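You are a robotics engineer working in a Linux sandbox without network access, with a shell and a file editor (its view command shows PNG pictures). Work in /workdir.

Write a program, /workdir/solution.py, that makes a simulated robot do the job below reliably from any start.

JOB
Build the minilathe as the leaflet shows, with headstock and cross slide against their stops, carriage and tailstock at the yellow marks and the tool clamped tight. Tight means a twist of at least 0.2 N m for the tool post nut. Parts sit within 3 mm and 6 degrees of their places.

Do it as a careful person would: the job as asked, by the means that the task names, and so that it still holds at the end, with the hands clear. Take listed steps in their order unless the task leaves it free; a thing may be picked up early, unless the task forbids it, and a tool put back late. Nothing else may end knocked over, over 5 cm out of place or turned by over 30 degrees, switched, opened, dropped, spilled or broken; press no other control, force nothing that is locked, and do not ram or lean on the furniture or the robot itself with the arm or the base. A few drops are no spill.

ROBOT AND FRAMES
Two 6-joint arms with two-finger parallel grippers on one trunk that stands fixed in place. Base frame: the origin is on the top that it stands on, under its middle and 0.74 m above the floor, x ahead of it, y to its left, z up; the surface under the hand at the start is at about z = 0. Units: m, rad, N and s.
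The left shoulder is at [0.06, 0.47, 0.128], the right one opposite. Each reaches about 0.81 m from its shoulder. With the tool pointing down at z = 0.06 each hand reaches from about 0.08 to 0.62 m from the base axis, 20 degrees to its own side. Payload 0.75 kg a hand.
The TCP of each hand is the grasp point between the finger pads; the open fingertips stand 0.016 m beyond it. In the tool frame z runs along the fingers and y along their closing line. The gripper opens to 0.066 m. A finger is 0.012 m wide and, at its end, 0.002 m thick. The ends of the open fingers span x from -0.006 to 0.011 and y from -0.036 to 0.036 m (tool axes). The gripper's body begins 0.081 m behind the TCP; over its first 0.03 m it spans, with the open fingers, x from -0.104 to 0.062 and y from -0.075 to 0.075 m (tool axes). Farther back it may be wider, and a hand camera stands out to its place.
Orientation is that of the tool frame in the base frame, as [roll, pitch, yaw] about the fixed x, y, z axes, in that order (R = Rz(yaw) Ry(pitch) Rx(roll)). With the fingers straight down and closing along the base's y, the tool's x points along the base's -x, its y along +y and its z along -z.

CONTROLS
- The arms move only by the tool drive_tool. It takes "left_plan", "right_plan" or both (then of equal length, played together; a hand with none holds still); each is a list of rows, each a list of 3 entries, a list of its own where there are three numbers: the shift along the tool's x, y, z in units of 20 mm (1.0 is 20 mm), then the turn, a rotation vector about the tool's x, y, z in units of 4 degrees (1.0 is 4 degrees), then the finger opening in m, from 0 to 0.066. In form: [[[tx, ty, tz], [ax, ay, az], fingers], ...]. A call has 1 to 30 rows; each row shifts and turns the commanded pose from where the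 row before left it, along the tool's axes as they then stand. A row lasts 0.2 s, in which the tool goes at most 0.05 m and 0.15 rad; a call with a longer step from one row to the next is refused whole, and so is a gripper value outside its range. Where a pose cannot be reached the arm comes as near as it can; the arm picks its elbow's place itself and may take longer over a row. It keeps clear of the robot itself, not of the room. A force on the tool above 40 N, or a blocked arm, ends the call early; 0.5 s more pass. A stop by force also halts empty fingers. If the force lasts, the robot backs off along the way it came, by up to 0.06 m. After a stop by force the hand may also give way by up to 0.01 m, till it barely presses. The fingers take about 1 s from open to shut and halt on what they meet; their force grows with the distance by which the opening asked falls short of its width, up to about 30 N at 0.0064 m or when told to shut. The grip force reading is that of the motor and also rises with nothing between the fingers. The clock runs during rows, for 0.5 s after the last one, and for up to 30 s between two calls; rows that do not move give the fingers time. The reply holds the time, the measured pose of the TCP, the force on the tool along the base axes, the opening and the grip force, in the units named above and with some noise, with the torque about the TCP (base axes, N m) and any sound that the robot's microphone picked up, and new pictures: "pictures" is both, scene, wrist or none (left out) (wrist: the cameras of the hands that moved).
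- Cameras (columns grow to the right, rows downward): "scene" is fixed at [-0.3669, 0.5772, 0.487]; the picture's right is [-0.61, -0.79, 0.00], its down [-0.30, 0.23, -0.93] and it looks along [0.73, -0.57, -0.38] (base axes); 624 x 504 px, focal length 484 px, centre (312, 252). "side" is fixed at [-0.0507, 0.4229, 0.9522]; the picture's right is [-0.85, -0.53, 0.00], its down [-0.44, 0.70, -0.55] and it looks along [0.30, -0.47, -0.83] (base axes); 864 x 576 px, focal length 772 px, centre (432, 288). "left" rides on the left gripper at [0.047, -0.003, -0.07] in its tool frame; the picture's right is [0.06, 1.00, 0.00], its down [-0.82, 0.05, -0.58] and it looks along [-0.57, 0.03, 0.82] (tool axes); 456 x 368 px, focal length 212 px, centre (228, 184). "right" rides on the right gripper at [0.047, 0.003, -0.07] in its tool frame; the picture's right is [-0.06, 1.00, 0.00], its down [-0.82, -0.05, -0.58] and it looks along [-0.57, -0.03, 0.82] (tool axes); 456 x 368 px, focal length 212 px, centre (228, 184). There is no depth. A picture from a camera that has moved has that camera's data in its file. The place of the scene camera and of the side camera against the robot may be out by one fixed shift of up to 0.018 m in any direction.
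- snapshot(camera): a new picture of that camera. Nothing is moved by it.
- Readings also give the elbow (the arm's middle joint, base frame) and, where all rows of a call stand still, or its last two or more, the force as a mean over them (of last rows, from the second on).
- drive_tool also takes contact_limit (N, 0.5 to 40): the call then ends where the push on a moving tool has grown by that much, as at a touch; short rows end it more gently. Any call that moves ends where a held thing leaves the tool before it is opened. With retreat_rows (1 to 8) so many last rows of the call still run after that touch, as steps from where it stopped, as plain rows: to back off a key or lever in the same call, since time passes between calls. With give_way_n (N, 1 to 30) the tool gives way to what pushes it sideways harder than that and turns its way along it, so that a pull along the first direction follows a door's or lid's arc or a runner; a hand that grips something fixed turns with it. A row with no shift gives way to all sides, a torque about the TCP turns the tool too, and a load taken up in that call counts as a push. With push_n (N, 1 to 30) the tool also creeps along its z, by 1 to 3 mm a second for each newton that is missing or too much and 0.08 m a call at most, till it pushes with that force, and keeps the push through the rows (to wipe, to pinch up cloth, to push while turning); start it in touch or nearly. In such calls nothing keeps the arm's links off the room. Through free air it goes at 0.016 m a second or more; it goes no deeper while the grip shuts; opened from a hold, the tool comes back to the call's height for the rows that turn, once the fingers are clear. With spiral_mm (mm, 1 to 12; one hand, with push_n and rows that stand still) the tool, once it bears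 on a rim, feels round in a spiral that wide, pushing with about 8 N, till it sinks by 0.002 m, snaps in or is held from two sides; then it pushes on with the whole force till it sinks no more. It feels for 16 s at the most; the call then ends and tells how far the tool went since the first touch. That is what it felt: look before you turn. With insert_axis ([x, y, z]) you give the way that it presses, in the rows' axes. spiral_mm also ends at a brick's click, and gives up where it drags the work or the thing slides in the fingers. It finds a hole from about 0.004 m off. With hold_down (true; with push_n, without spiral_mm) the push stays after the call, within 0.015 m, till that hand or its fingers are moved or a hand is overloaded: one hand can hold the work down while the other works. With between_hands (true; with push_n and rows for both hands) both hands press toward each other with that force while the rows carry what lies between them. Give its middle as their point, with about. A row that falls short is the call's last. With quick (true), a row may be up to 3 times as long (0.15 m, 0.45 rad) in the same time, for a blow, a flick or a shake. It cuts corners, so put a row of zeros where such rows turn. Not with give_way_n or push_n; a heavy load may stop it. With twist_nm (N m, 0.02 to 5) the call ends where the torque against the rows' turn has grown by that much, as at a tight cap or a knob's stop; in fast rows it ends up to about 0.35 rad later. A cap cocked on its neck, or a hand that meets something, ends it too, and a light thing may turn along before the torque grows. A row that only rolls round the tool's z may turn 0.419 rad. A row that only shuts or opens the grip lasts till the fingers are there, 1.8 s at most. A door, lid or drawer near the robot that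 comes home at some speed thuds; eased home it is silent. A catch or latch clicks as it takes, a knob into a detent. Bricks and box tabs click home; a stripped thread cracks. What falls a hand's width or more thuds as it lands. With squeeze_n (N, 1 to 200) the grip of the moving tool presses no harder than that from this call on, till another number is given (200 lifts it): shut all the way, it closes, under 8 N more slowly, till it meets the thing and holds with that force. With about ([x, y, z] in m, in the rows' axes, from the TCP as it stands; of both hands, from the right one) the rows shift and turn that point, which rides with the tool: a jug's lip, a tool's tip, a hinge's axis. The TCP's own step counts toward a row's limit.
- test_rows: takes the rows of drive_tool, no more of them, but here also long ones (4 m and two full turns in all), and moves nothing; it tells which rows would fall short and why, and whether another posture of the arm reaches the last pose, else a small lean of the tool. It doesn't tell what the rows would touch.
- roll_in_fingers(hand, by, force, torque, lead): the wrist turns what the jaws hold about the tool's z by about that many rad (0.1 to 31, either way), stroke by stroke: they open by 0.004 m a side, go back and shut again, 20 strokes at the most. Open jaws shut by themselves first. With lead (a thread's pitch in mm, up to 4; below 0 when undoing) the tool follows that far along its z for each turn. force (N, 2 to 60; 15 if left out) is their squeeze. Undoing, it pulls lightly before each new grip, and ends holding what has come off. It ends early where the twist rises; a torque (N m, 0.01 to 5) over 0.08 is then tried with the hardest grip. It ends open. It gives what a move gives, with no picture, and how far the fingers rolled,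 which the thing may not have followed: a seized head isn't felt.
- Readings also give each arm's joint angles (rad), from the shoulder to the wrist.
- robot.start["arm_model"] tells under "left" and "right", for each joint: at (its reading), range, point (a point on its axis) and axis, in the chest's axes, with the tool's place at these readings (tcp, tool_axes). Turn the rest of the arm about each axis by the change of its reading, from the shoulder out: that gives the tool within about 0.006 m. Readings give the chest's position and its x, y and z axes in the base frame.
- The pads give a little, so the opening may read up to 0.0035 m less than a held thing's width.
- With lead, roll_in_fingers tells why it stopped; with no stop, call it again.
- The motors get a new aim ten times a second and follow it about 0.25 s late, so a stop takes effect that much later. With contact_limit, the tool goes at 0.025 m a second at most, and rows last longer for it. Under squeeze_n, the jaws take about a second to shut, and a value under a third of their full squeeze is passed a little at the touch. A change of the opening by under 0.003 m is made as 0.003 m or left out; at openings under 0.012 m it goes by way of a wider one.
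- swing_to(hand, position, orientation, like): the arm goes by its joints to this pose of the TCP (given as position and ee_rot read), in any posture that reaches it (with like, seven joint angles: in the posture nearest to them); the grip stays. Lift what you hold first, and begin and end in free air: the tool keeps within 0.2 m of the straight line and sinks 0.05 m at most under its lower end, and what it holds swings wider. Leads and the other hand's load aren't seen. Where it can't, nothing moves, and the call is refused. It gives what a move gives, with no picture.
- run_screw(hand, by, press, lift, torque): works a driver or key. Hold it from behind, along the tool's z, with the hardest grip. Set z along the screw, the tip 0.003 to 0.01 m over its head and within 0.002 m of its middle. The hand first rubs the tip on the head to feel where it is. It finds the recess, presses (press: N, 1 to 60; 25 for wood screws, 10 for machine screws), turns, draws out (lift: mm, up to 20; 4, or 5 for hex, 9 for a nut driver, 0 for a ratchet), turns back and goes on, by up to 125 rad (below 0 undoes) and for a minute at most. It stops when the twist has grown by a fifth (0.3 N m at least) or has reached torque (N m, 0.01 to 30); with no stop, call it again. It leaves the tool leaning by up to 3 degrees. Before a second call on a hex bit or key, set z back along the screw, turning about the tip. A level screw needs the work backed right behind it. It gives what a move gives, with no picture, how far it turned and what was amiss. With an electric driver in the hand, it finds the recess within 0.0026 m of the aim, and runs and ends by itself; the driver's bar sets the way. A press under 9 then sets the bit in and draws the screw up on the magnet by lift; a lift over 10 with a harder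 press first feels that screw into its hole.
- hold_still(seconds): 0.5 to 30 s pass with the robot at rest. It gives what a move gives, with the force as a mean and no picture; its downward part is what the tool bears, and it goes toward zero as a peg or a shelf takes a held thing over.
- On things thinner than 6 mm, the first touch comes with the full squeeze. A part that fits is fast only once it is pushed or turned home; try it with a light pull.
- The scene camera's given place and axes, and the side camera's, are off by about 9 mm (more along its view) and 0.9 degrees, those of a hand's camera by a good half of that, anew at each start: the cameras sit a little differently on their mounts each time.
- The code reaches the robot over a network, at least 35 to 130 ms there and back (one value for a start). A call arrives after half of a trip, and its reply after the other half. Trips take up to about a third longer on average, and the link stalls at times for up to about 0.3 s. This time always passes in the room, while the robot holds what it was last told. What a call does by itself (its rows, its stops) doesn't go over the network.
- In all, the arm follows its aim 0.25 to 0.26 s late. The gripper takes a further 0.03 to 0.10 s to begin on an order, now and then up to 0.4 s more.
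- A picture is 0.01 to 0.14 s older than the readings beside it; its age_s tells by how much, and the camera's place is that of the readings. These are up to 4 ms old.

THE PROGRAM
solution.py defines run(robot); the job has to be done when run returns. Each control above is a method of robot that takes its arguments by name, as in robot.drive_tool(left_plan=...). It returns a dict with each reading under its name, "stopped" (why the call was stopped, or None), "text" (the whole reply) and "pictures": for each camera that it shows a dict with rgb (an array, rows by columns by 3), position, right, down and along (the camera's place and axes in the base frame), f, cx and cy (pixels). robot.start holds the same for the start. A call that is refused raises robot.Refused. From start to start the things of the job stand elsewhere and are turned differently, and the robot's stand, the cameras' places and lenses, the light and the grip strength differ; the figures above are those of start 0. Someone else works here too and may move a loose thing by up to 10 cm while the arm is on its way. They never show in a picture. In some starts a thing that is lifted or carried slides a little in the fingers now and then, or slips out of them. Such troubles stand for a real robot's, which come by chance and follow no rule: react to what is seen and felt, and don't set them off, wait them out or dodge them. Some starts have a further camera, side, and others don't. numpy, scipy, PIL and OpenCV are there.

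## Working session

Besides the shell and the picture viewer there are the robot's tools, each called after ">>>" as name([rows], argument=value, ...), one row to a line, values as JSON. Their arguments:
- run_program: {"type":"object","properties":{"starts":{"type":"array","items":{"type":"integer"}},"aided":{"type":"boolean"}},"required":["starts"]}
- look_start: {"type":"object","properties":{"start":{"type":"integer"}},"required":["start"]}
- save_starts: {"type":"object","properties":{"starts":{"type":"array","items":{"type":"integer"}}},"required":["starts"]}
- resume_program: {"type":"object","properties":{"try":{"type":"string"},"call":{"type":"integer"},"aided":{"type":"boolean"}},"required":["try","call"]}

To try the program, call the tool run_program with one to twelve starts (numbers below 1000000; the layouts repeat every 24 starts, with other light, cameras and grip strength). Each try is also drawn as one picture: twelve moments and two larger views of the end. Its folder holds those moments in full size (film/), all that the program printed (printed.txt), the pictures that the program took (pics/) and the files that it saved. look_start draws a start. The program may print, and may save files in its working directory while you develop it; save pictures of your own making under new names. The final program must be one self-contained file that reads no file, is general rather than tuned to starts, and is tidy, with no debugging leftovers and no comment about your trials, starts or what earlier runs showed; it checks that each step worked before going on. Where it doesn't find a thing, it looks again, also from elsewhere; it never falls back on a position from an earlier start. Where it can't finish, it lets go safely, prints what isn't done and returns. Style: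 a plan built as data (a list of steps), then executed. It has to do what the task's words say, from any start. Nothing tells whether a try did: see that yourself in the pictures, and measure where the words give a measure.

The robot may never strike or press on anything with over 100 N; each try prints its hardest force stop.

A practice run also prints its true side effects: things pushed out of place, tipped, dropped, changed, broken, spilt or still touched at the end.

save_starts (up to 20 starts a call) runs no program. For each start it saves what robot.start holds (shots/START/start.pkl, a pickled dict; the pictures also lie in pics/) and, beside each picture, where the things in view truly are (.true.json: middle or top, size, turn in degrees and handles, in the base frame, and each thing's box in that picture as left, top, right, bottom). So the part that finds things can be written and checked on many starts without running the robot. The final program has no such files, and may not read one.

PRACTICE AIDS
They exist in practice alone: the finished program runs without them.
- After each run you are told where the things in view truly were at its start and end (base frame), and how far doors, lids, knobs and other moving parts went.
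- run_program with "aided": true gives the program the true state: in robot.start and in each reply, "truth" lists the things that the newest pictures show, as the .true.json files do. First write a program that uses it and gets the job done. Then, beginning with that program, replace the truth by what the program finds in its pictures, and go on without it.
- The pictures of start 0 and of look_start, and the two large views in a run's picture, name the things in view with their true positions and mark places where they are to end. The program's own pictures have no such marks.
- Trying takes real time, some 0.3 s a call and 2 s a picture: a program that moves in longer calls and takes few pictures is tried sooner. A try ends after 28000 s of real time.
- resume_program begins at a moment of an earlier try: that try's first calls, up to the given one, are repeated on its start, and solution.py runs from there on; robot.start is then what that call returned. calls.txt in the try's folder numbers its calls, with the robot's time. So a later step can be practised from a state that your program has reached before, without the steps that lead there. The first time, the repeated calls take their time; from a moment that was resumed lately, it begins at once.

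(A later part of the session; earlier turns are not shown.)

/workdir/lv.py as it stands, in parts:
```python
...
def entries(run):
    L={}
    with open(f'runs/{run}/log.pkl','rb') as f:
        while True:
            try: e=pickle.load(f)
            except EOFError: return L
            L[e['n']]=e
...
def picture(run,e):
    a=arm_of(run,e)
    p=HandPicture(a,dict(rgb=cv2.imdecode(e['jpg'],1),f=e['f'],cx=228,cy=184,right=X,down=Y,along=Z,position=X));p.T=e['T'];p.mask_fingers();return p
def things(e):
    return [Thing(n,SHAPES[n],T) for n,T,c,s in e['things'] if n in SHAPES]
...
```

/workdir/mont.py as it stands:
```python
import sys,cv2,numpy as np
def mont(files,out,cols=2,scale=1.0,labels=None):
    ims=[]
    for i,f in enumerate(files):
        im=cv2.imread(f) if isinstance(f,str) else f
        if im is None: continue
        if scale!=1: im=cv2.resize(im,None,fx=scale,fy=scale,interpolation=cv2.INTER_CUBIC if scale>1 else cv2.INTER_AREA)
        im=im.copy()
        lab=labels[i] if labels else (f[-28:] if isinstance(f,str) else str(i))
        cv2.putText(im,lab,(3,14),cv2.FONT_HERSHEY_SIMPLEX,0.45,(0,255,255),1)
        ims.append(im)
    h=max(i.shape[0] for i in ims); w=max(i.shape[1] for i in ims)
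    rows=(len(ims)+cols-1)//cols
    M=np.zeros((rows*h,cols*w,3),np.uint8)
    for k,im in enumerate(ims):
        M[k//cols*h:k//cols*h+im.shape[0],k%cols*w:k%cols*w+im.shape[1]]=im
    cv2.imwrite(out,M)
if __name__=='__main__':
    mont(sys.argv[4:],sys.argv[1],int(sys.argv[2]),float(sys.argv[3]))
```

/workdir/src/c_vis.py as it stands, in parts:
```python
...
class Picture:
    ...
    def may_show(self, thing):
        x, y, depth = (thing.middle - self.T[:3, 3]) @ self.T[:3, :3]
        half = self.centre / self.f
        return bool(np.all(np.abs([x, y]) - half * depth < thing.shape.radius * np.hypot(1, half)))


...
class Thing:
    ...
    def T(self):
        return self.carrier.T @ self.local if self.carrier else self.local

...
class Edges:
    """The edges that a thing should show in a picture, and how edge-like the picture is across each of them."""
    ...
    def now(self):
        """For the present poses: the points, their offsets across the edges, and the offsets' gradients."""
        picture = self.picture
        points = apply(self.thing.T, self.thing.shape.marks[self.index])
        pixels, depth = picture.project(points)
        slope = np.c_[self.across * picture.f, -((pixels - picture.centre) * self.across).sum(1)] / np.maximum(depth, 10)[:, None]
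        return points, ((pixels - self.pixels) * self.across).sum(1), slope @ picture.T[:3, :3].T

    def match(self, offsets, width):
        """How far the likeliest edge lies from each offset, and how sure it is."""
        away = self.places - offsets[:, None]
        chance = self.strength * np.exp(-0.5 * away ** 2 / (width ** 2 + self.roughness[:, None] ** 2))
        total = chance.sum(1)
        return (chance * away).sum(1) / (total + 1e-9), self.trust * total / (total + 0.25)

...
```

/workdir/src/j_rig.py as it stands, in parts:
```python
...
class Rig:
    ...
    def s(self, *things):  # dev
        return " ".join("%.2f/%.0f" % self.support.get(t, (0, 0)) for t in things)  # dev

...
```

View /workdir/v/a.png

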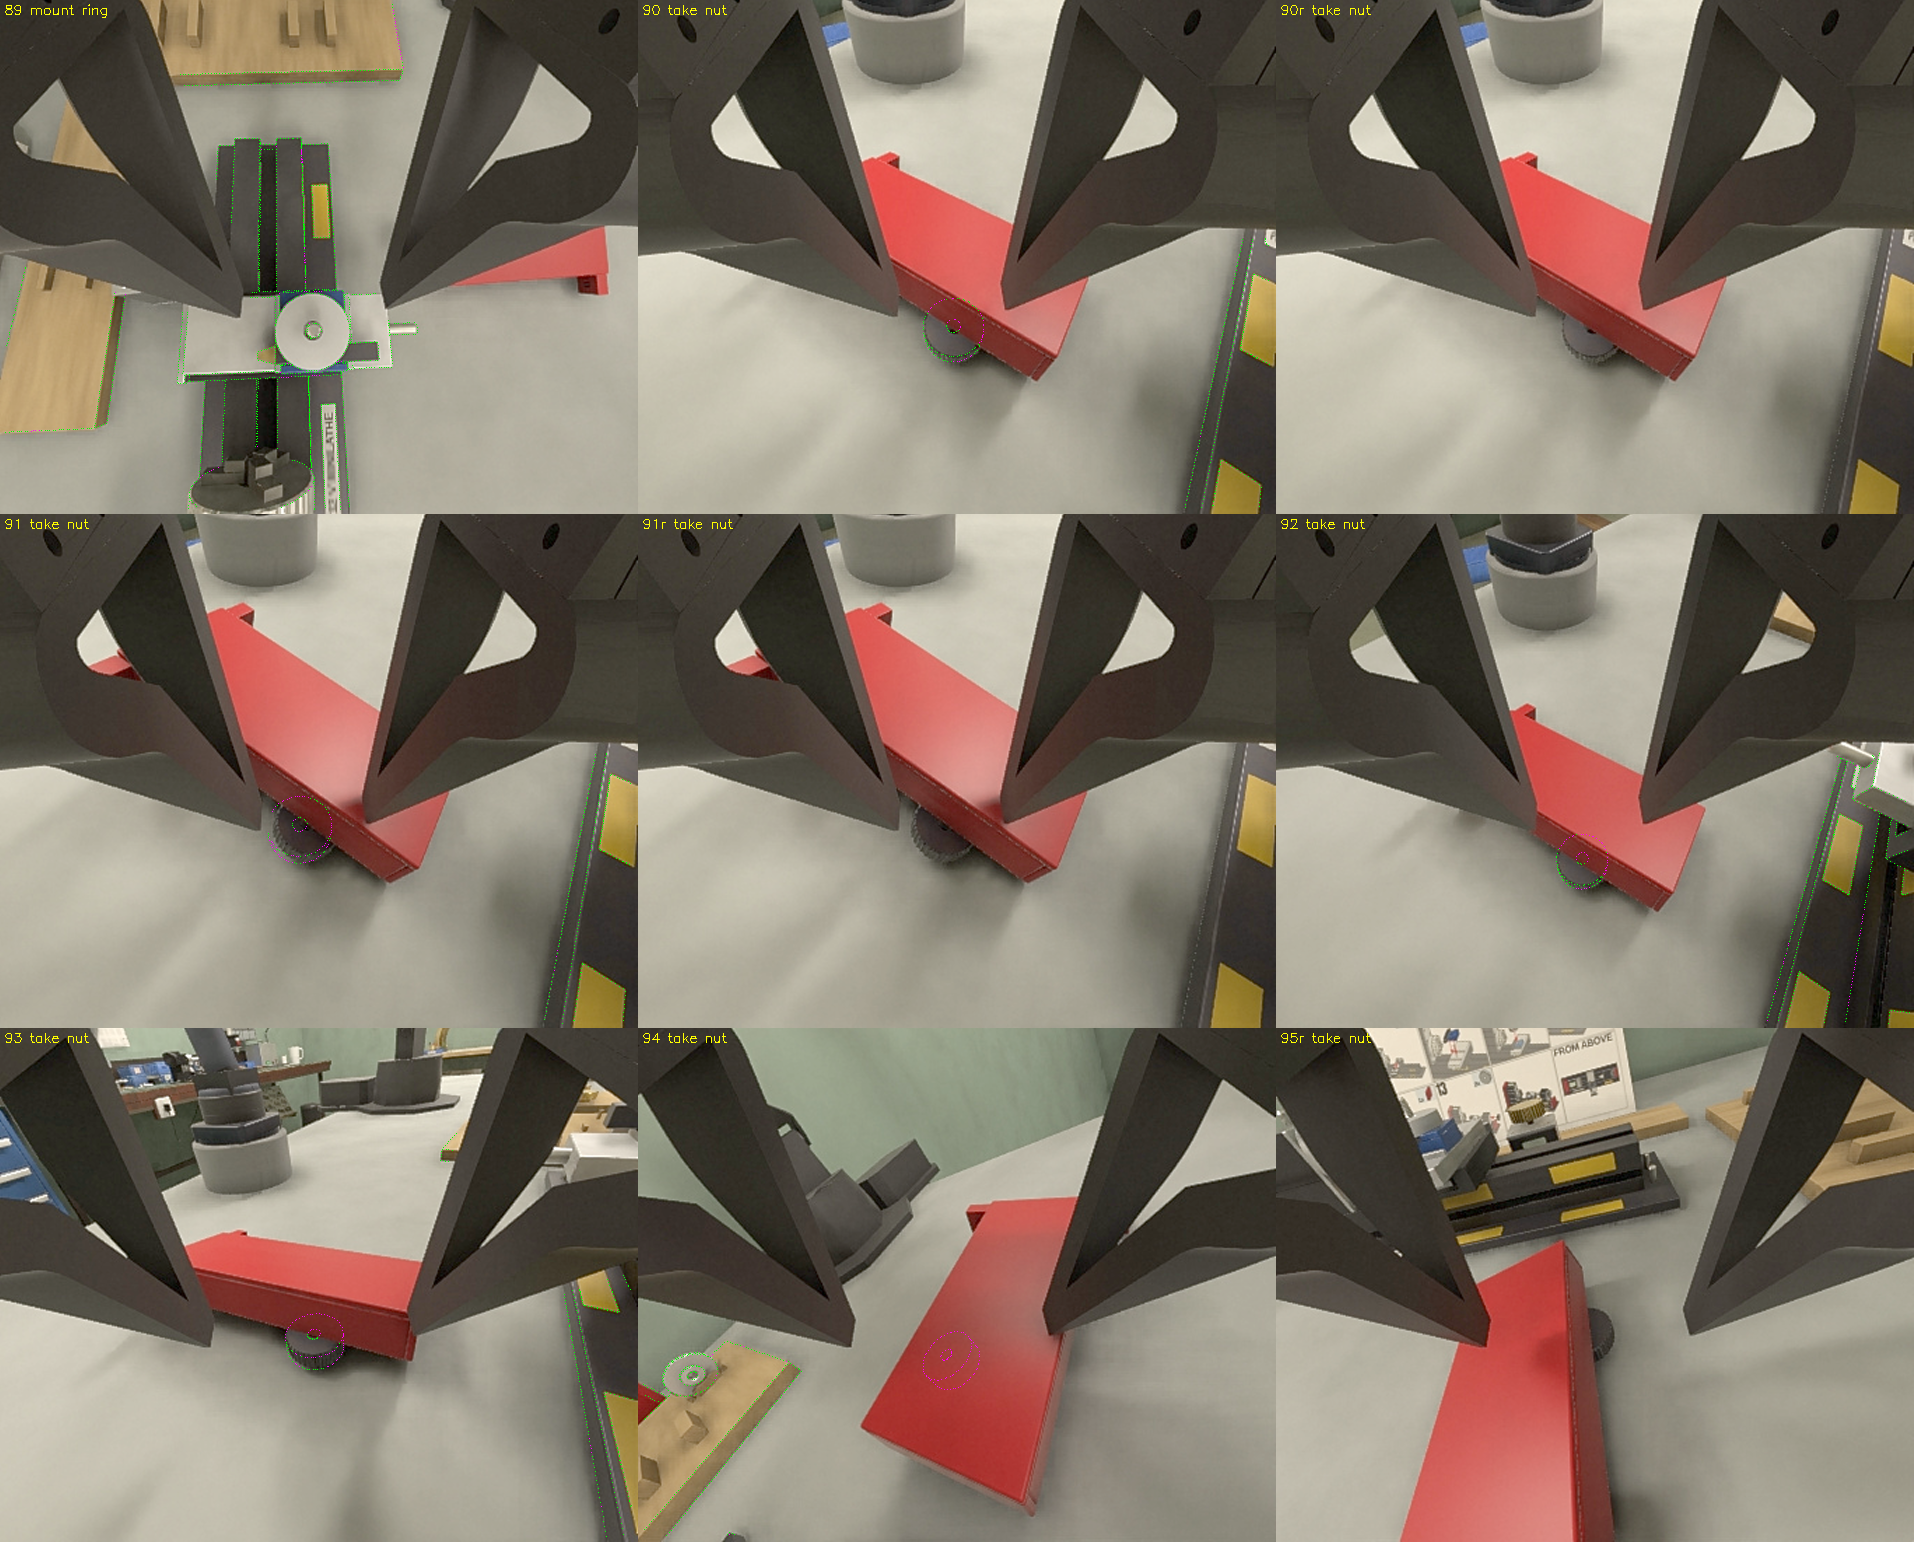

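```bash
cd /workdir && cat src/f_find.py
```

```text
from src.e_calib import *  # dev


# ---------------------------------------------------------------- finding shapes by their colours

LOOK_LOW, LOOK_STEP, LOOK_LEVELS = np.array([-3.2, -4, -4.4]), 0.16, (29, 56, 52)
OUTSIDE = len(MATERIALS)
PATTERNED = MATERIAL["unknown"], MATERIAL["paper"], MATERIAL["label"]
RANDOM = np.random.default_rng(0)


def look_table():
    """Log likelihood of each kind of pixel under each material, and lastly under the best of the parts' materials."""
    looks = np.moveaxis(np.indices(LOOK_LEVELS), 0, -1).reshape(-1, 3) * LOOK_STEP + LOOK_LOW
    rows = [np.add.outer(np.log([1 - busy, busy]),
                         -np.log(spread).sum() - 3 * np.log1p((((looks - mean) / spread) ** 2).sum(1) / 3)).ravel()
            for _, mean, spread, busy in MATERIALS.values()]
    return np.maximum(np.array(rows + [np.max(rows[MATERIAL["metal"]:], 0)], np.float32), -4)


LOOKS = look_table()


def pixel_kinds(picture):
    """For each pixel, its column in LOOKS."""
    light = np.log(cv2.GaussianBlur(picture.rgb / picture.arm.white, (0, 0), 0.65) + 0.04)
    red, green, blue = cv2.split(light)
    grey = (red + green + blue) / 3
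    looks = (grey, np.arcsinh(10 * (red - green)), np.arcsinh(10 * (blue - green)))
    levels = [np.rint((look - low) / LOOK_STEP).astype(np.int32) for look, low in zip(looks, LOOK_LOW)]
    soft = cv2.GaussianBlur(light, (0, 0), 0.5)
    slope = np.sqrt((cv2.Sobel(soft, -1, 1, 0) ** 2 + cv2.Sobel(soft, -1, 0, 1) ** 2).mean(2)) / 8
    smooth = slope < 0.016 + 0.004 * np.exp(-grey)
    _, areas, stats, _ = cv2.connectedComponentsWithStats(smooth.astype(np.uint8), connectivity=4)
    large = (stats[:, 4] > (55 * picture.f / picture.T[2, 3]) ** 2)[areas] & smooth
    busy = cv2.dilate(large.astype(np.uint8), np.ones((3, 3))) == 0
    return np.ravel_multi_index([busy, *levels], (2, *LOOK_LEVELS), mode="clip").astype(np.int32)


def even_points(count):
    """Points in the unit square of which any first few are evenly spread."""
    return (0.5 + np.outer(np.arange(count), (0.7548776662, 0.5698402910))) % 1


def sphere_points(count):
    height, angle = 1 - (2 * np.arange(count) + 1) / count, np.arange(count) * 2.399963
    return np.c_[np.sqrt(1 - height ** 2)[:, None] * np.c_[np.cos(angle), np.sin(angle)], height]


VIEWS = sphere_points(120)


@cache
def templates(shape, count=256):
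    """For each of VIEWS: points spread over what is seen of a shape and round it, their materials, and their area."""
    rim, distance = np.clip(0.3 * shape.radius, 5, 16), 300 + 3 * shape.radius
    points, materials, areas = [], [], []
    for view in VIEWS:
        axes = np.linalg.svd(view[None])[2][1:]
        flat = (shape.corners - shape.centre) @ axes.T
        low, size = 1.1 * flat.min(0) - rim, 1.1 * np.ptp(flat, axis=0) + 2 * rim
        places = low + size * even_points(2 * count)
        eye, rays = shape.centre + distance * view, unit(places @ axes - distance * view)
        reach, _, material = shape.cast(eye, rays)
        hit = np.isfinite(reach)
        if not hit.any():
            reach[0], hit[0] = distance, True
        apart, nearest = cKDTree(places[hit]).query(places)
        used = np.flatnonzero(hit | ((apart > 0.4 * rim) & (apart < 1.2 * rim)))
        chosen = np.resize(used, count)
        points.append(eye + rays[chosen] * reach[hit][nearest[chosen], None])
        materials.append(np.where(hit, material, OUTSIDE)[chosen])
        areas.append(size.prod() * len(used) / len(places))
    return np.array(points, np.float32), np.array(materials), np.array(areas)


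@dataclass(eq=False)
class Find:
    thing: Thing
    evidence: float
    support: float

    def __lt__(self, other):
        return self.evidence < other.evidence


class Search:
    """Looks in pictures for what the known things leave unexplained."""

    def __init__(self, pictures, known):
        self.pictures, self.known = pictures, []
        self.kinds = np.array([pixel_kinds(p) for p in pictures])
        self.explained = LOOKS[[MATERIAL["table"], MATERIAL["unknown"]]].max(0)[self.kinds]
        self.depth = np.array([p.usable * np.float32(1e4) for p in pictures])
        self.cameras = np.array([p.T for p in pictures])
        self.lenses = np.array([np.r_[np.c_[p.f * np.eye(2), p.centre + 0.5], [Z]] @ inv(p.T)[:3] for p in pictures])
        for thing in known:
            self.explain(thing)

    def explain(self, thing):
        self.known.append(thing)
        for n, picture in enumerate(self.pictures):
            pixels, depth = picture.project(apply(thing.T, thing.shape.corners))
            limit = self.kinds.shape[:0:-1]
            (left, top), (right, bottom) = np.clip([pixels.min(0) - 7, pixels.max(0) + 8], 0, limit).astype(int) // 2 * 2
            if right == left or bottom == top or depth.max() < 0:
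                continue
            window = np.s_[n, top:bottom, left:right]
            grid = np.dstack(np.meshgrid(np.arange(left, right, 2), np.arange(top, bottom, 2))) + 0.5
            rays, T = picture.rays(grid.reshape(-1, 2)), inv(thing.T)
            reach, _, material = thing.shape.cast(apply(T, picture.T[:3, 3]), rays @ T[:3, :3].T)
            depth, material = (a.reshape(grid.shape[:2]).repeat(2, 0).repeat(2, 1) for a in (reach * (rays @ picture.T[:3, 2]), material))
            front = depth < self.depth[window]
            shaded = cv2.dilate(front.astype(np.uint8), np.ones((15, 15))) > 0
            table = LOOKS[MATERIAL["table"]][self.kinds[window][shaded] % np.prod(LOOK_LEVELS)]
            self.explained[window][shaded] = np.maximum(self.explained[window][shaded], table - 0.5)
            self.depth[window][front], self.explained[window][front] = depth[front], -3
            for m in np.unique(material[front]):
                near = cv2.dilate((front & (material == m)).astype(np.uint8), np.ones((5, 5))) > 0
                likelihood = 9 if m in PATTERNED else LOOKS[m][self.kinds[window][near]] + 1
                self.explained[window][near] = np.maximum(self.explained[window][near], likelihood)

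    def gains(self, view, image, materials):
        """By how much materials at points, given as homogeneous pixels, would explain a picture better; and if it shows them."""
        height, width = self.kinds.shape[1:]
        depth = np.maximum(image[..., 2], 1)
        at = (np.clip(image[..., 1] / depth, 0, height - 1).astype(np.int32) * width
              + np.clip(image[..., 0] / depth, 0, width - 1).astype(np.int32))
        shown = (depth < self.depth[view].take(at) + 8) & (depth > 20)
        gain = LOOKS.take(materials * LOOKS.shape[1] + self.kinds[view].take(at)) - self.explained[view].take(at)
        return np.clip(gain, -2.5, 2.5) * shown, shown

    def views_of(self, spot, count):
        """The numbers of the pictures that show a spot best."""
        around = np.c_[spot + 25 * VIEWS[::10], np.ones(12)]
        worth = [self.gains(n, around @ lens.T, 0)[1].mean() ** 2 / max(lens[2] @ np.r_[spot, 1], 1) for n, lens in enumerate(self.lenses)]
        return [n for n in np.argsort(worth)[::-1][:count] if worth[n] > 0]

    def score(self, shape, poses, views, count=64):
        """How much better a shape at each of the poses would explain the pictures, in pixels."""
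        points, materials, areas = templates(shape)
        total, centres = np.zeros(len(poses)), apply(poses, shape.centre)
        for view in views:
            toward = ((self.cameras[view, :3, 3] - centres)[:, None] @ poses[:, :3, :3])[:, 0]
            side = (toward @ VIEWS.T).argmax(1)
            lens = (self.lenses[view] @ poses).astype(np.float32)
            material = materials[side, :count]
            gain = self.gains(view, points[side, :count] @ transposed(lens[..., :3]) + lens[:, None, :, 3], material)[0]
            gain = np.where(material == OUTSIDE, -0.6 * np.maximum(gain, 0), gain)
            total += gain.mean(1) * areas[side] * (self.pictures[view].f / norm(toward)) ** 2
        return total

    def climb(self, shape, poses, views, spread, kept=8, rounds=12, brood=20):
        """Improves the best few different poses by trial and error. Returns them, best first, and their scores."""
        def rate(trials, count):
            lowest = (trials[:, 2, :3] @ shape.corners[::3].T).min(1) + trials[:, 2, 3]
            score = self.score(shape, trials, views, count)
            return score - np.abs(score) * (np.maximum(-2 - lowest, 0) + np.maximum(lowest - 26, 0)) / 20

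        poses = distinct(shape, poses[np.argsort(-rate(poses, 32))[:40 * kept]], kept) @ pose(shape.centre)
        weights = np.log(brood / 4 + 0.5) - np.log(np.arange(1, brood // 4 + 1))
        for size in np.geomspace(1, 0.15, rounds):
            steps = RANDOM.normal(size=(len(poses), brood // 2, 6)) * spread * size
            steps = np.concatenate([steps, -steps], 1)
            scores = rate(nudge(poses[:, None], steps).reshape(-1, 4, 4) @ pose(-shape.centre), 64).reshape(-1, brood)
            best = np.take_along_axis(steps, np.argsort(-scores)[:, :len(weights), None], 1)
            poses = nudge(poses, weights @ best / weights.sum())
        poses = poses @ pose(-shape.centre)
        scores = rate(poses, 256)
        return poses[np.argsort(-scores)], np.sort(scores)[::-1]

    def spots(self, low, high, count):
        """The places between two corners where the pictures agree that something unexplained lies."""
        grid = np.stack(np.meshgrid(np.arange(low[0], high[0], 5), np.arange(low[1], high[1], 5), (7, 19, 33), [1]), -1)[..., 0, :]
        total, seen = np.sum([self.gains(n, (grid @ lens.T).astype(np.float32), OUTSIDE) for n, lens in enumerate(self.lenses)], 0)
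        heat = cv2.GaussianBlur((total - 2.5) / (seen + 1), (0, 0), 1.2)
        top = heat.max(2)
        rows, columns = np.nonzero((top == cv2.dilate(top, np.ones((9, 9)))) & (top > -1.6))
        best = np.argsort(-top[rows, columns])[:count]
        rows, columns = rows[best], columns[best]
        return grid[rows, columns, heat[rows, columns].argmax(1), :3].astype(float)

    def polish(self, name, T, views, widths=(2, 1.2, 0.8), spread=six(5, 10)):
        """A thing fitted to its edges from a rough pose, with the evidence for it."""
        shape = SHAPES[name]
        thing = Thing(name, shape, T)
        near = [t for t in self.known if t.shape.distance(apply(inv(t.T), [thing.middle])) < shape.radius + 60]
        found = fit(thing, [self.pictures[n] for n in views], near, widths, np.diag(spread))
        length, borne = np.sum([(e.length, e.length * e.support()) for e in found] + [(5, 0)], 0)
        evidence = self.score(shape, thing.T[None], views, 256)[0] / 10 + 3 * (borne - 0.45 * length)
        doubt = 0.04 * np.clip(np.abs(clearance(near, apply(thing.T, shape.corners)).min()) - 2, 0, 10) + 0.03 * (thing.T[2, 2] < 0.8)
        return Find(thing, evidence - abs(evidence) * doubt, borne / length)


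def distinct(shape, poses, count, apart=0.35):
    """The first few poses that differ from one another."""
    probes = apply(poses, shape.centre + shape.radius * np.array([Z, -Z] if shape.round else [X, Y, Z, -X, -Y, -Z]))
    chosen, free = [], np.ones(len(poses), bool)
    while free.any() and len(chosen) < count:
        chosen.append(free.argmax())
        free &= norm(probes - probes[chosen[-1]]).mean(1) > apart * shape.radius
    return poses[chosen]


def level_poses(xs, ys, yaws):
    return np.array([shift(x, y) for x, y in product(xs, ys)])[:, None] @ turn(Z, yaws)


def find_room(search):
    """Places the room by where the table's colour gives way to the walls', ahead and to the right."""
    def wall(points):
        points = np.insert(points, [2, 2], (0, 1), -1)
        gains = sum(search.gains(n, points @ lens.T, MATERIAL["wall"])[0] for n, lens in enumerate(search.lenses))
        return np.cumsum(gains.sum(1)).argmin()

    out, along = np.arange(500, 850, 2.0), np.linspace(200, 560, 60)
    grid = np.stack(np.meshgrid(out, along, indexing="ij"), -1)
    return Thing("room", ROOM, shift(out[wall(grid * (1, -1))], -out[wall(grid[..., ::-1] * (1, -1))]))


def find_fixture(search, name, xs, ys, yaw):
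    """Finds something large that stands level, within ranges of place and turn."""
    shape, views = SHAPES[name], range(len(search.pictures))
    poses = level_poses(np.arange(*xs, 20), np.arange(*ys, 20), np.arange(-yaw, yaw + 1, min(yaw, 12))).reshape(-1, 4, 4)
    best = search.climb(shape, poses, views, six((10, 10, 0), (0, 0, min(yaw / 3, 5))), kept=3)[0][0]
    trials = [best @ twin for twin in (shift(), turn(Z, 180) if yaw == 180 else shift(0, 25), shift(0, -25))]
    return max(search.polish(name, T, views, (8, 5, 3, 1.5), six((20, 20, 0.01), (0.01, 0.01, 3))) for T in trials)


SIDE_UP = [turn(X, degrees) for degrees in (0, 90, 180, 270)] + [turn(Y, 90), turn(Y, -90)]
BOX_TURNS = np.array([turn(Z, degrees) @ up for up in SIDE_UP for degrees in (0, 90, 180, 270)])


def resting_poses(shape, spot, ground, count=600):
    """Poses in which a part might lie at a spot: upright, on any other side, or propped up."""
    sides = BOX_TURNS[RANDOM.integers(24, size=count) % RANDOM.choice((4, 24), count)]
    lean = RANDOM.normal(size=(count, 3)) * RANDOM.choice((0, 16 * DEG), (count, 1))
    poses = pose(R=rot(lean)) @ turn(Z, RANDOM.uniform(0, 90, count)) @ sides @ pose(-shape.centre)
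    lowest = apply(poses, shape.corners[::3])[..., 2].min(1)
    aside = RANDOM.normal(size=(count, 2)) * shape.radius / 2.5 * RANDOM.random((count, 1))
    return moved(poses, np.c_[spot[:2] + aside, ground + RANDOM.uniform(-1, 8, count) - lowest])


def improve(search, name, body, views, rounds=4):
    """The likeliest pose of a part whose body fills about the same room as at a given pose, whichever way round."""
    shape, best = SHAPES[name], Find(None, -np.inf, 0)
    for attempt in range(rounds):
        twins = body @ BOX_TURNS @ pose(-shape.body)
        trials = list(distinct(shape, twins[np.argsort(-search.score(shape, twins, views, 128))], 8))
        if attempt:
            shaken = stepped(body, RANDOM.normal(size=(10, 6)) * six(5, 0 if shape.round else 18)) @ pose(-shape.body)
            trials = trials[:4] + list(shaken)
        finds = sorted(search.polish(name, T, views[:4], (4, 2, 1.2)) for T in trials)
        before, best = best, max(best, *(search.polish(name, find.thing.T, views) for find in finds[-3:]))
        body = best.thing.T @ pose(shape.body)
        if best.support > CLEAR_SUPPORT or (attempt and best.evidence < 1.03 * before.evidence):
            break
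    return best


def identify(search, spot, names):
    """The parts that might lie at a spot, each in its likeliest pose."""
    views = search.views_of(spot, 8)
    ground = min(200 - cast(search.known, np.r_[spot[:2], 200], -Z[None])[0][0], 12)
    poses = {name: resting_poses(SHAPES[name], spot, ground) for name in names}
    scores = {name: search.score(SHAPES[name], poses[name][:300], views[:5], 32).max() for name in names}
    best = Find(None, -np.inf, 0)
    for attempt in range(3):
        for name in sorted(names, key=scores.get, reverse=True)[:3]:
            shape = SHAPES[name]
            trials = resting_poses(shape, spot, ground, 1500) if attempt else poses[name]
            if scores[name] >= min(0.5 * max(scores.values()), *sorted(scores.values())[-1:]):
                climbed = search.climb(shape, trials, views, six(2 + shape.radius / 8, 12))[0]
                best = max(best, *(search.polish(name, T, views, (3, 1.6, 0.9)) for T in distinct(shape, climbed, 2)))
        if best.support > CLEAR_SUPPORT or best.evidence < LEAST_EVIDENCE:
            break
    finds = rivals(search, best.thing, names, views) if best.evidence > 0 else []
    DEBUG.append((spot, {f.thing.name: round(f.evidence) for f in [best] + finds}))  # dev
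    return [find for find in finds if find.evidence > LEAST_EVIDENCE]


def rivals(search, thing, names, views):
    """The best pose of a roughly placed thing, and of each named part that looks like it."""
    finds = [improve(search, thing.name, thing.T @ pose(thing.shape.body), views)]
    for name in sorted(set(names) & set(LOOK_ALIKE) - {thing.name}) if thing.name in LOOK_ALIKE else ():
        best = max(finds).thing
        finds.append(improve(search, name, best.T @ pose(best.shape.body), views, 1 if max(finds).support > CLEAR_SUPPORT else 3))
    return finds


def share_out(places, names):
    """Given the finds at each of several places, gives each named part the place that makes most sense in all."""
    table = [[max((f for f in finds if f.thing.name == name), default=Find(None, 0, 0)) for finds in places] for name in names]
    rows, columns = linear_sum_assignment([[find.evidence for find in row] for row in table], maximize=True)
    return [table[row][column] for row, column in zip(rows, columns) if table[row][column].thing]


def find_parts(search, names, spots):
    """Goes through the spots till each named part has been seen clearly. Returns the finds at each place."""
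    places, wanted = [], set(names)
    for spot in spots:
        if wanted and clearance([max(finds).thing for finds in places], spot[None], False) > 14:
            finds = identify(search, spot, sorted(wanted | (set(names) & set(LOOK_ALIKE) if wanted & set(LOOK_ALIKE) else set())))
            if finds:
                places.append(finds)
                search.explain(max(finds).thing)
                seen = [find.thing.name for find in share_out(places, names) if find.support > FAIR_SUPPORT]
                wanted = {name for name in names if seen.count(name) < names.count(name)}
    return places


LEAST_EVIDENCE, FAIR_SUPPORT, CLEAR_SUPPORT = 60, 0.55, 0.72
LOOK_ALIKE = ("headstock", "tailstock", "motor")
DEBUG = []  # dev
```

```bash
cd /workdir && sed -n 1,60p src/e_calib.py; cat ed.py build.py
```

```text
from src.b_parts import *  # dev
from src.c_vis import *  # dev
from src.d_arm import *  # dev


# ---------------------------------------------------------------- calibration

class HandPicture(Picture):
    """A picture of a hand's camera, with the arm's readings at that moment."""

    def __init__(self, arm, data):
        super().__init__(data)
        self.arm, self.q, self.width = arm, arm.q, arm.width
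        self.T = arm.camera()

    @cached_property
    def sway(self):
        """How the camera shifts and turns along its own axes with each of the arm's errors."""
        steps = np.diag(CALIBRATION_SPREAD * 1e-3)
        changes = inv(self.arm.camera(self.q)) @ self.arm.camera(self.q, self.arm.calibration + steps)
        return gap(np.eye(4), changes).T / np.diag(steps)

    def mask_fingers(self, margin=3):
        camera, self.T = self.T, self.arm.eye()
        self.usable[3:-3, 3:-3] = 1
        for solid in fingers(self.width):
            hull = cv2.convexHull(np.clip(self.project(solid.corners)[0], -3000, 3000).astype(np.int32))
            cv2.fillConvexPoly(self.usable, hull, 0)
            cv2.polylines(self.usable, [hull], True, 0, 2 * margin + 1)
        self.T = camera


def find_mount(arm, pictures):
    """Places a camera on its hand by the outline of the fingers, which stays dark in all its pictures."""
    view = copy(pictures[-1])
    view.rgb = np.percentile([p.rgb for p in pictures], 75, axis=0).astype(np.uint8)
    hand = Thing("hand", Shape(*fingers(view.width)), arm.tool(view.q))
    for width in (10, 10, 7, 5, 3, 2, 1, 1):
        view.T = arm.camera(view.q)
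        edges = Edges(view, hand, [hand], 3 * width)
        _, offsets, slopes = edges.now()
        away, weight = edges.match(offsets, width)
        J, weight = -slopes @ hand.T[:3, :3], weight * edges.step.any(1)
        arm.mount = moved(arm.mount, np.linalg.solve(J.T * weight @ J + 0.1 * np.eye(3), J.T @ (weight * away)))


def table_colour(pictures):
    """The commonest tint in the pictures, which is the table's."""
    pixels = np.concatenate([p.rgb[p.usable > 0][::7] for p in pictures]) + 1.0
    tints = np.log(pixels[:, ::2] / pixels[:, 1:2])
    tint = np.median(tints, 0)
    for _ in range(5):
        near = norm(tints - tint) < 0.06
        tint = tints[near].mean(0)
    return np.median(pixels[near], 0).astype(np.float32)


def feature_matches(pictures):
    """Pairs of picture numbers and pairs of camera rays that seem to show the same spot."""
    sift, matcher = cv2.SIFT_create(600, contrastThreshold=0.015), cv2.BFMatcher()
def sub(f,a,b,n=1):
    f='src/'+f+'.py' if '.' not in f else f
    s=open(f).read()
    assert s.count(a)>=1,(f,a)
    assert n==0 or s.count(a)==1,('many',f,a)
    open(f,'w').write(s.replace(a,b))
def between(f,a,b,new):
    """replaces from the start of a up to (not including) b; b None = end of file"""
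    f='src/'+f+'.py' if '.' not in f else f
    s=open(f).read();i=s.index(a);j=len(s) if b is None else s.index(b,i+1)
    open(f,'w').write(s[:i]+new+s[j:])
import sys,re,glob
# python3 build.py [final] extra.py ... : concatenates src + extras into solution.py; 'final' drops lines ending '# dev'
final='final' in sys.argv
files=sorted(glob.glob('src/[a-z]_*.py'))+[a for a in sys.argv[1:] if a!='final']
out=''.join(l for f in files for l in open(f) if not l.startswith('from src.') and not(final and l.rstrip().endswith('# dev')))
out=re.sub(r'\n{4,}','\n\n\n',out);out=re.sub(r'\n{3,}(    def )',r'\n\n\1',out).rstrip()+'\n'
open('solution.py','w').write(out)
```

```bash
cd /workdir && OMP_NUM_THREADS=1 python3 lv.py 021_start0 100 101 104 106 -c 2 -S 2.1
```

```text
(no output)
```

View /workdir/v/a.png

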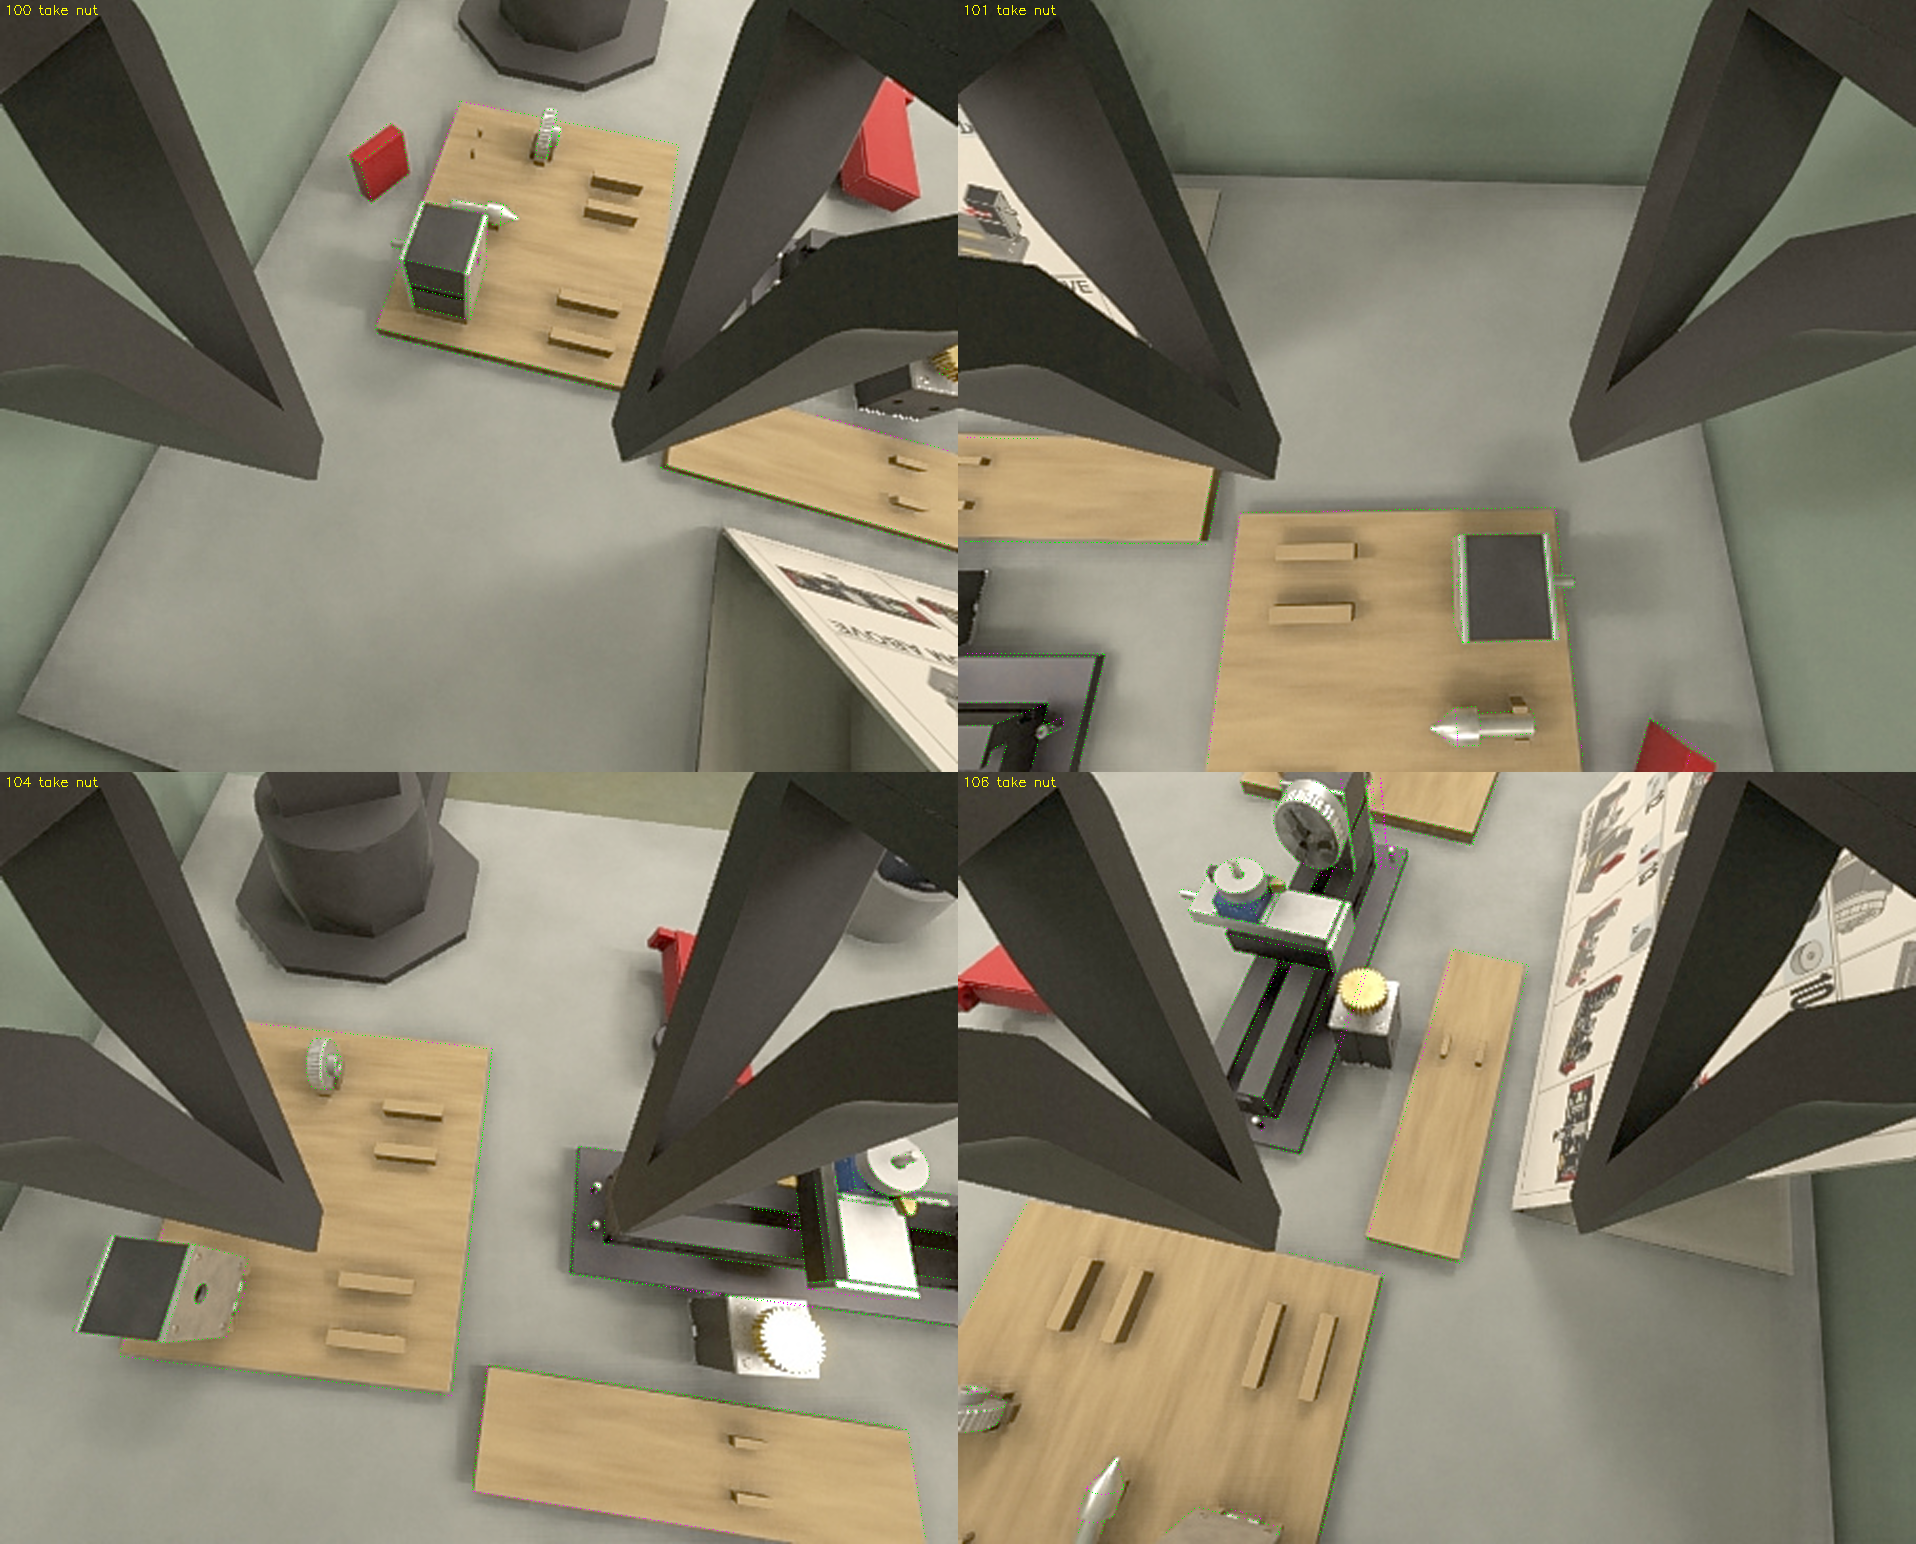

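```bash
cd /workdir && cat > t40.py <<'E'
from lv import *
from collections import defaultdict
acc=defaultdict(list)
for run in ('020_start0','020_start2'):
    L=entries(run)
    for n,e in L.items():
        if not e['things']: continue
        p=picture(run,e);th=[t for t in things(e) if p.may_show(t)]
        for t in th:
            if 'tray' not in t.name: continue
            E=Edges(p,t,th,4)
            if len(E)<10: continue
            pts,off,sl=E.now();away,w=E.match(off,1.5)
            m=t.shape.marks[E.index];s=sl@t.T[:3,:3];h=t.shape.solids[0].corners.max(0)
            for ax in (0,1):
                for sg in (-1,1):
                    for top in (0,1):
                        k=(abs(m[:,ax]-sg*h[ax])<.01)&(abs(m[:,2]-top*h[2])<.01)&(w>.3)&(abs(s[:,ax])>.7)
                        if k.sum()>8: acc[run[-1],t.name,ax,top,sg].append(np.median(away[k]/s[k,ax])*sg)
for k in sorted(acc): print(k,len(acc[k]),round(np.median(acc[k]),2),round(np.std(acc[k]),2))
E
OMP_NUM_THREADS=1 python3 t40.py
```

```text
('0', 'back tray', 0, 0, -1) 75 -0.13 0.08
('0', 'back tray', 0, 0, 1) 1 -0.05 0.0
('0', 'back tray', 0, 1, -1) 70 0.29 0.14
('0', 'back tray', 0, 1, 1) 35 -0.21 0.21
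('0', 'back tray', 1, 0, -1) 3 0.21 0.18
('0', 'back tray', 1, 0, 1) 23 0.2 0.11
('0', 'back tray', 1, 1, -1) 3 -0.31 0.24
('0', 'back tray', 1, 1, 1) 38 0.12 0.25
('0', 'left tray', 0, 0, -1) 9 0.06 0.03
('0', 'left tray', 0, 0, 1) 2 -0.44 0.26
('0', 'left tray', 0, 1, -1) 31 0.21 0.2
('0', 'left tray', 0, 1, 1) 26 -0.06 0.74
('0', 'left tray', 1, 0, -1) 12 -0.13 0.11
('0', 'left tray', 1, 0, 1) 8 -0.04 0.02
('0', 'left tray', 1, 1, -1) 27 0.07 0.2
('0', 'left tray', 1, 1, 1) 15 0.12 0.05
('0', 'right tray', 0, 0, -1) 4 -0.03 0.11
('0', 'right tray', 0, 0, 1) 1 -0.11 0.0
('0', 'right tray', 0, 1, -1) 12 0.05 0.19
('0', 'right tray', 0, 1, 1) 12 -0.05 0.28
('0', 'right tray', 1, 0, -1) 1 -0.26 0.0
('0', 'right tray', 1, 0, 1) 21 -0.01 0.1
('0', 'right tray', 1, 1, -1) 6 -0.17 0.25
('0', 'right tray', 1, 1, 1) 29 0.04 0.13
('2', 'back tray', 0, 0, -1) 35 -0.07 0.06
('2', 'back tray', 0, 1, -1) 34 0.28 0.09
('2', 'back tray', 0, 1, 1) 32 -0.06 0.15
('2', 'back tray', 1, 0, 1) 18 -0.05 0.14
('2', 'back tray', 1, 1, 1) 30 -0.04 0.17
('2', 'left tray', 0, 0, -1) 1 0.33 0.0
('2', 'left tray', 0, 0, 1) 1 -0.09 0.0
('2', 'left tray', 0, 1, -1) 50 0.15 0.22
('2', 'left tray', 0, 1, 1) 26 -0.05 0.1
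('2', 'left tray', 1, 0, -1) 12 -0.01 0.19
('2', 'left tray', 1, 0, 1) 8 -0.03 0.02
('2', 'left tray', 1, 1, -1) 33 0.05 0.09
('2', 'left tray', 1, 1, 1) 27 -0.13 0.23
('2', 'right tray', 0, 0, -1) 9 -0.19 0.13
('2', 'right tray', 0, 0, 1) 8 0.12 0.05
('2', 'right tray', 0, 1, -1) 14 -0.07 0.17
('2', 'right tray', 0, 1, 1) 10 0.11 0.1
('2', 'right tray', 1, 0, -1) 1 0.41 0.0
('2', 'right tray', 1, 0, 1) 19 -0.11 0.18
('2', 'right tray', 1, 1, -1) 13 0.01 0.11
('2', 'right tray', 1, 1, 1) 21 0.17 0.19
```

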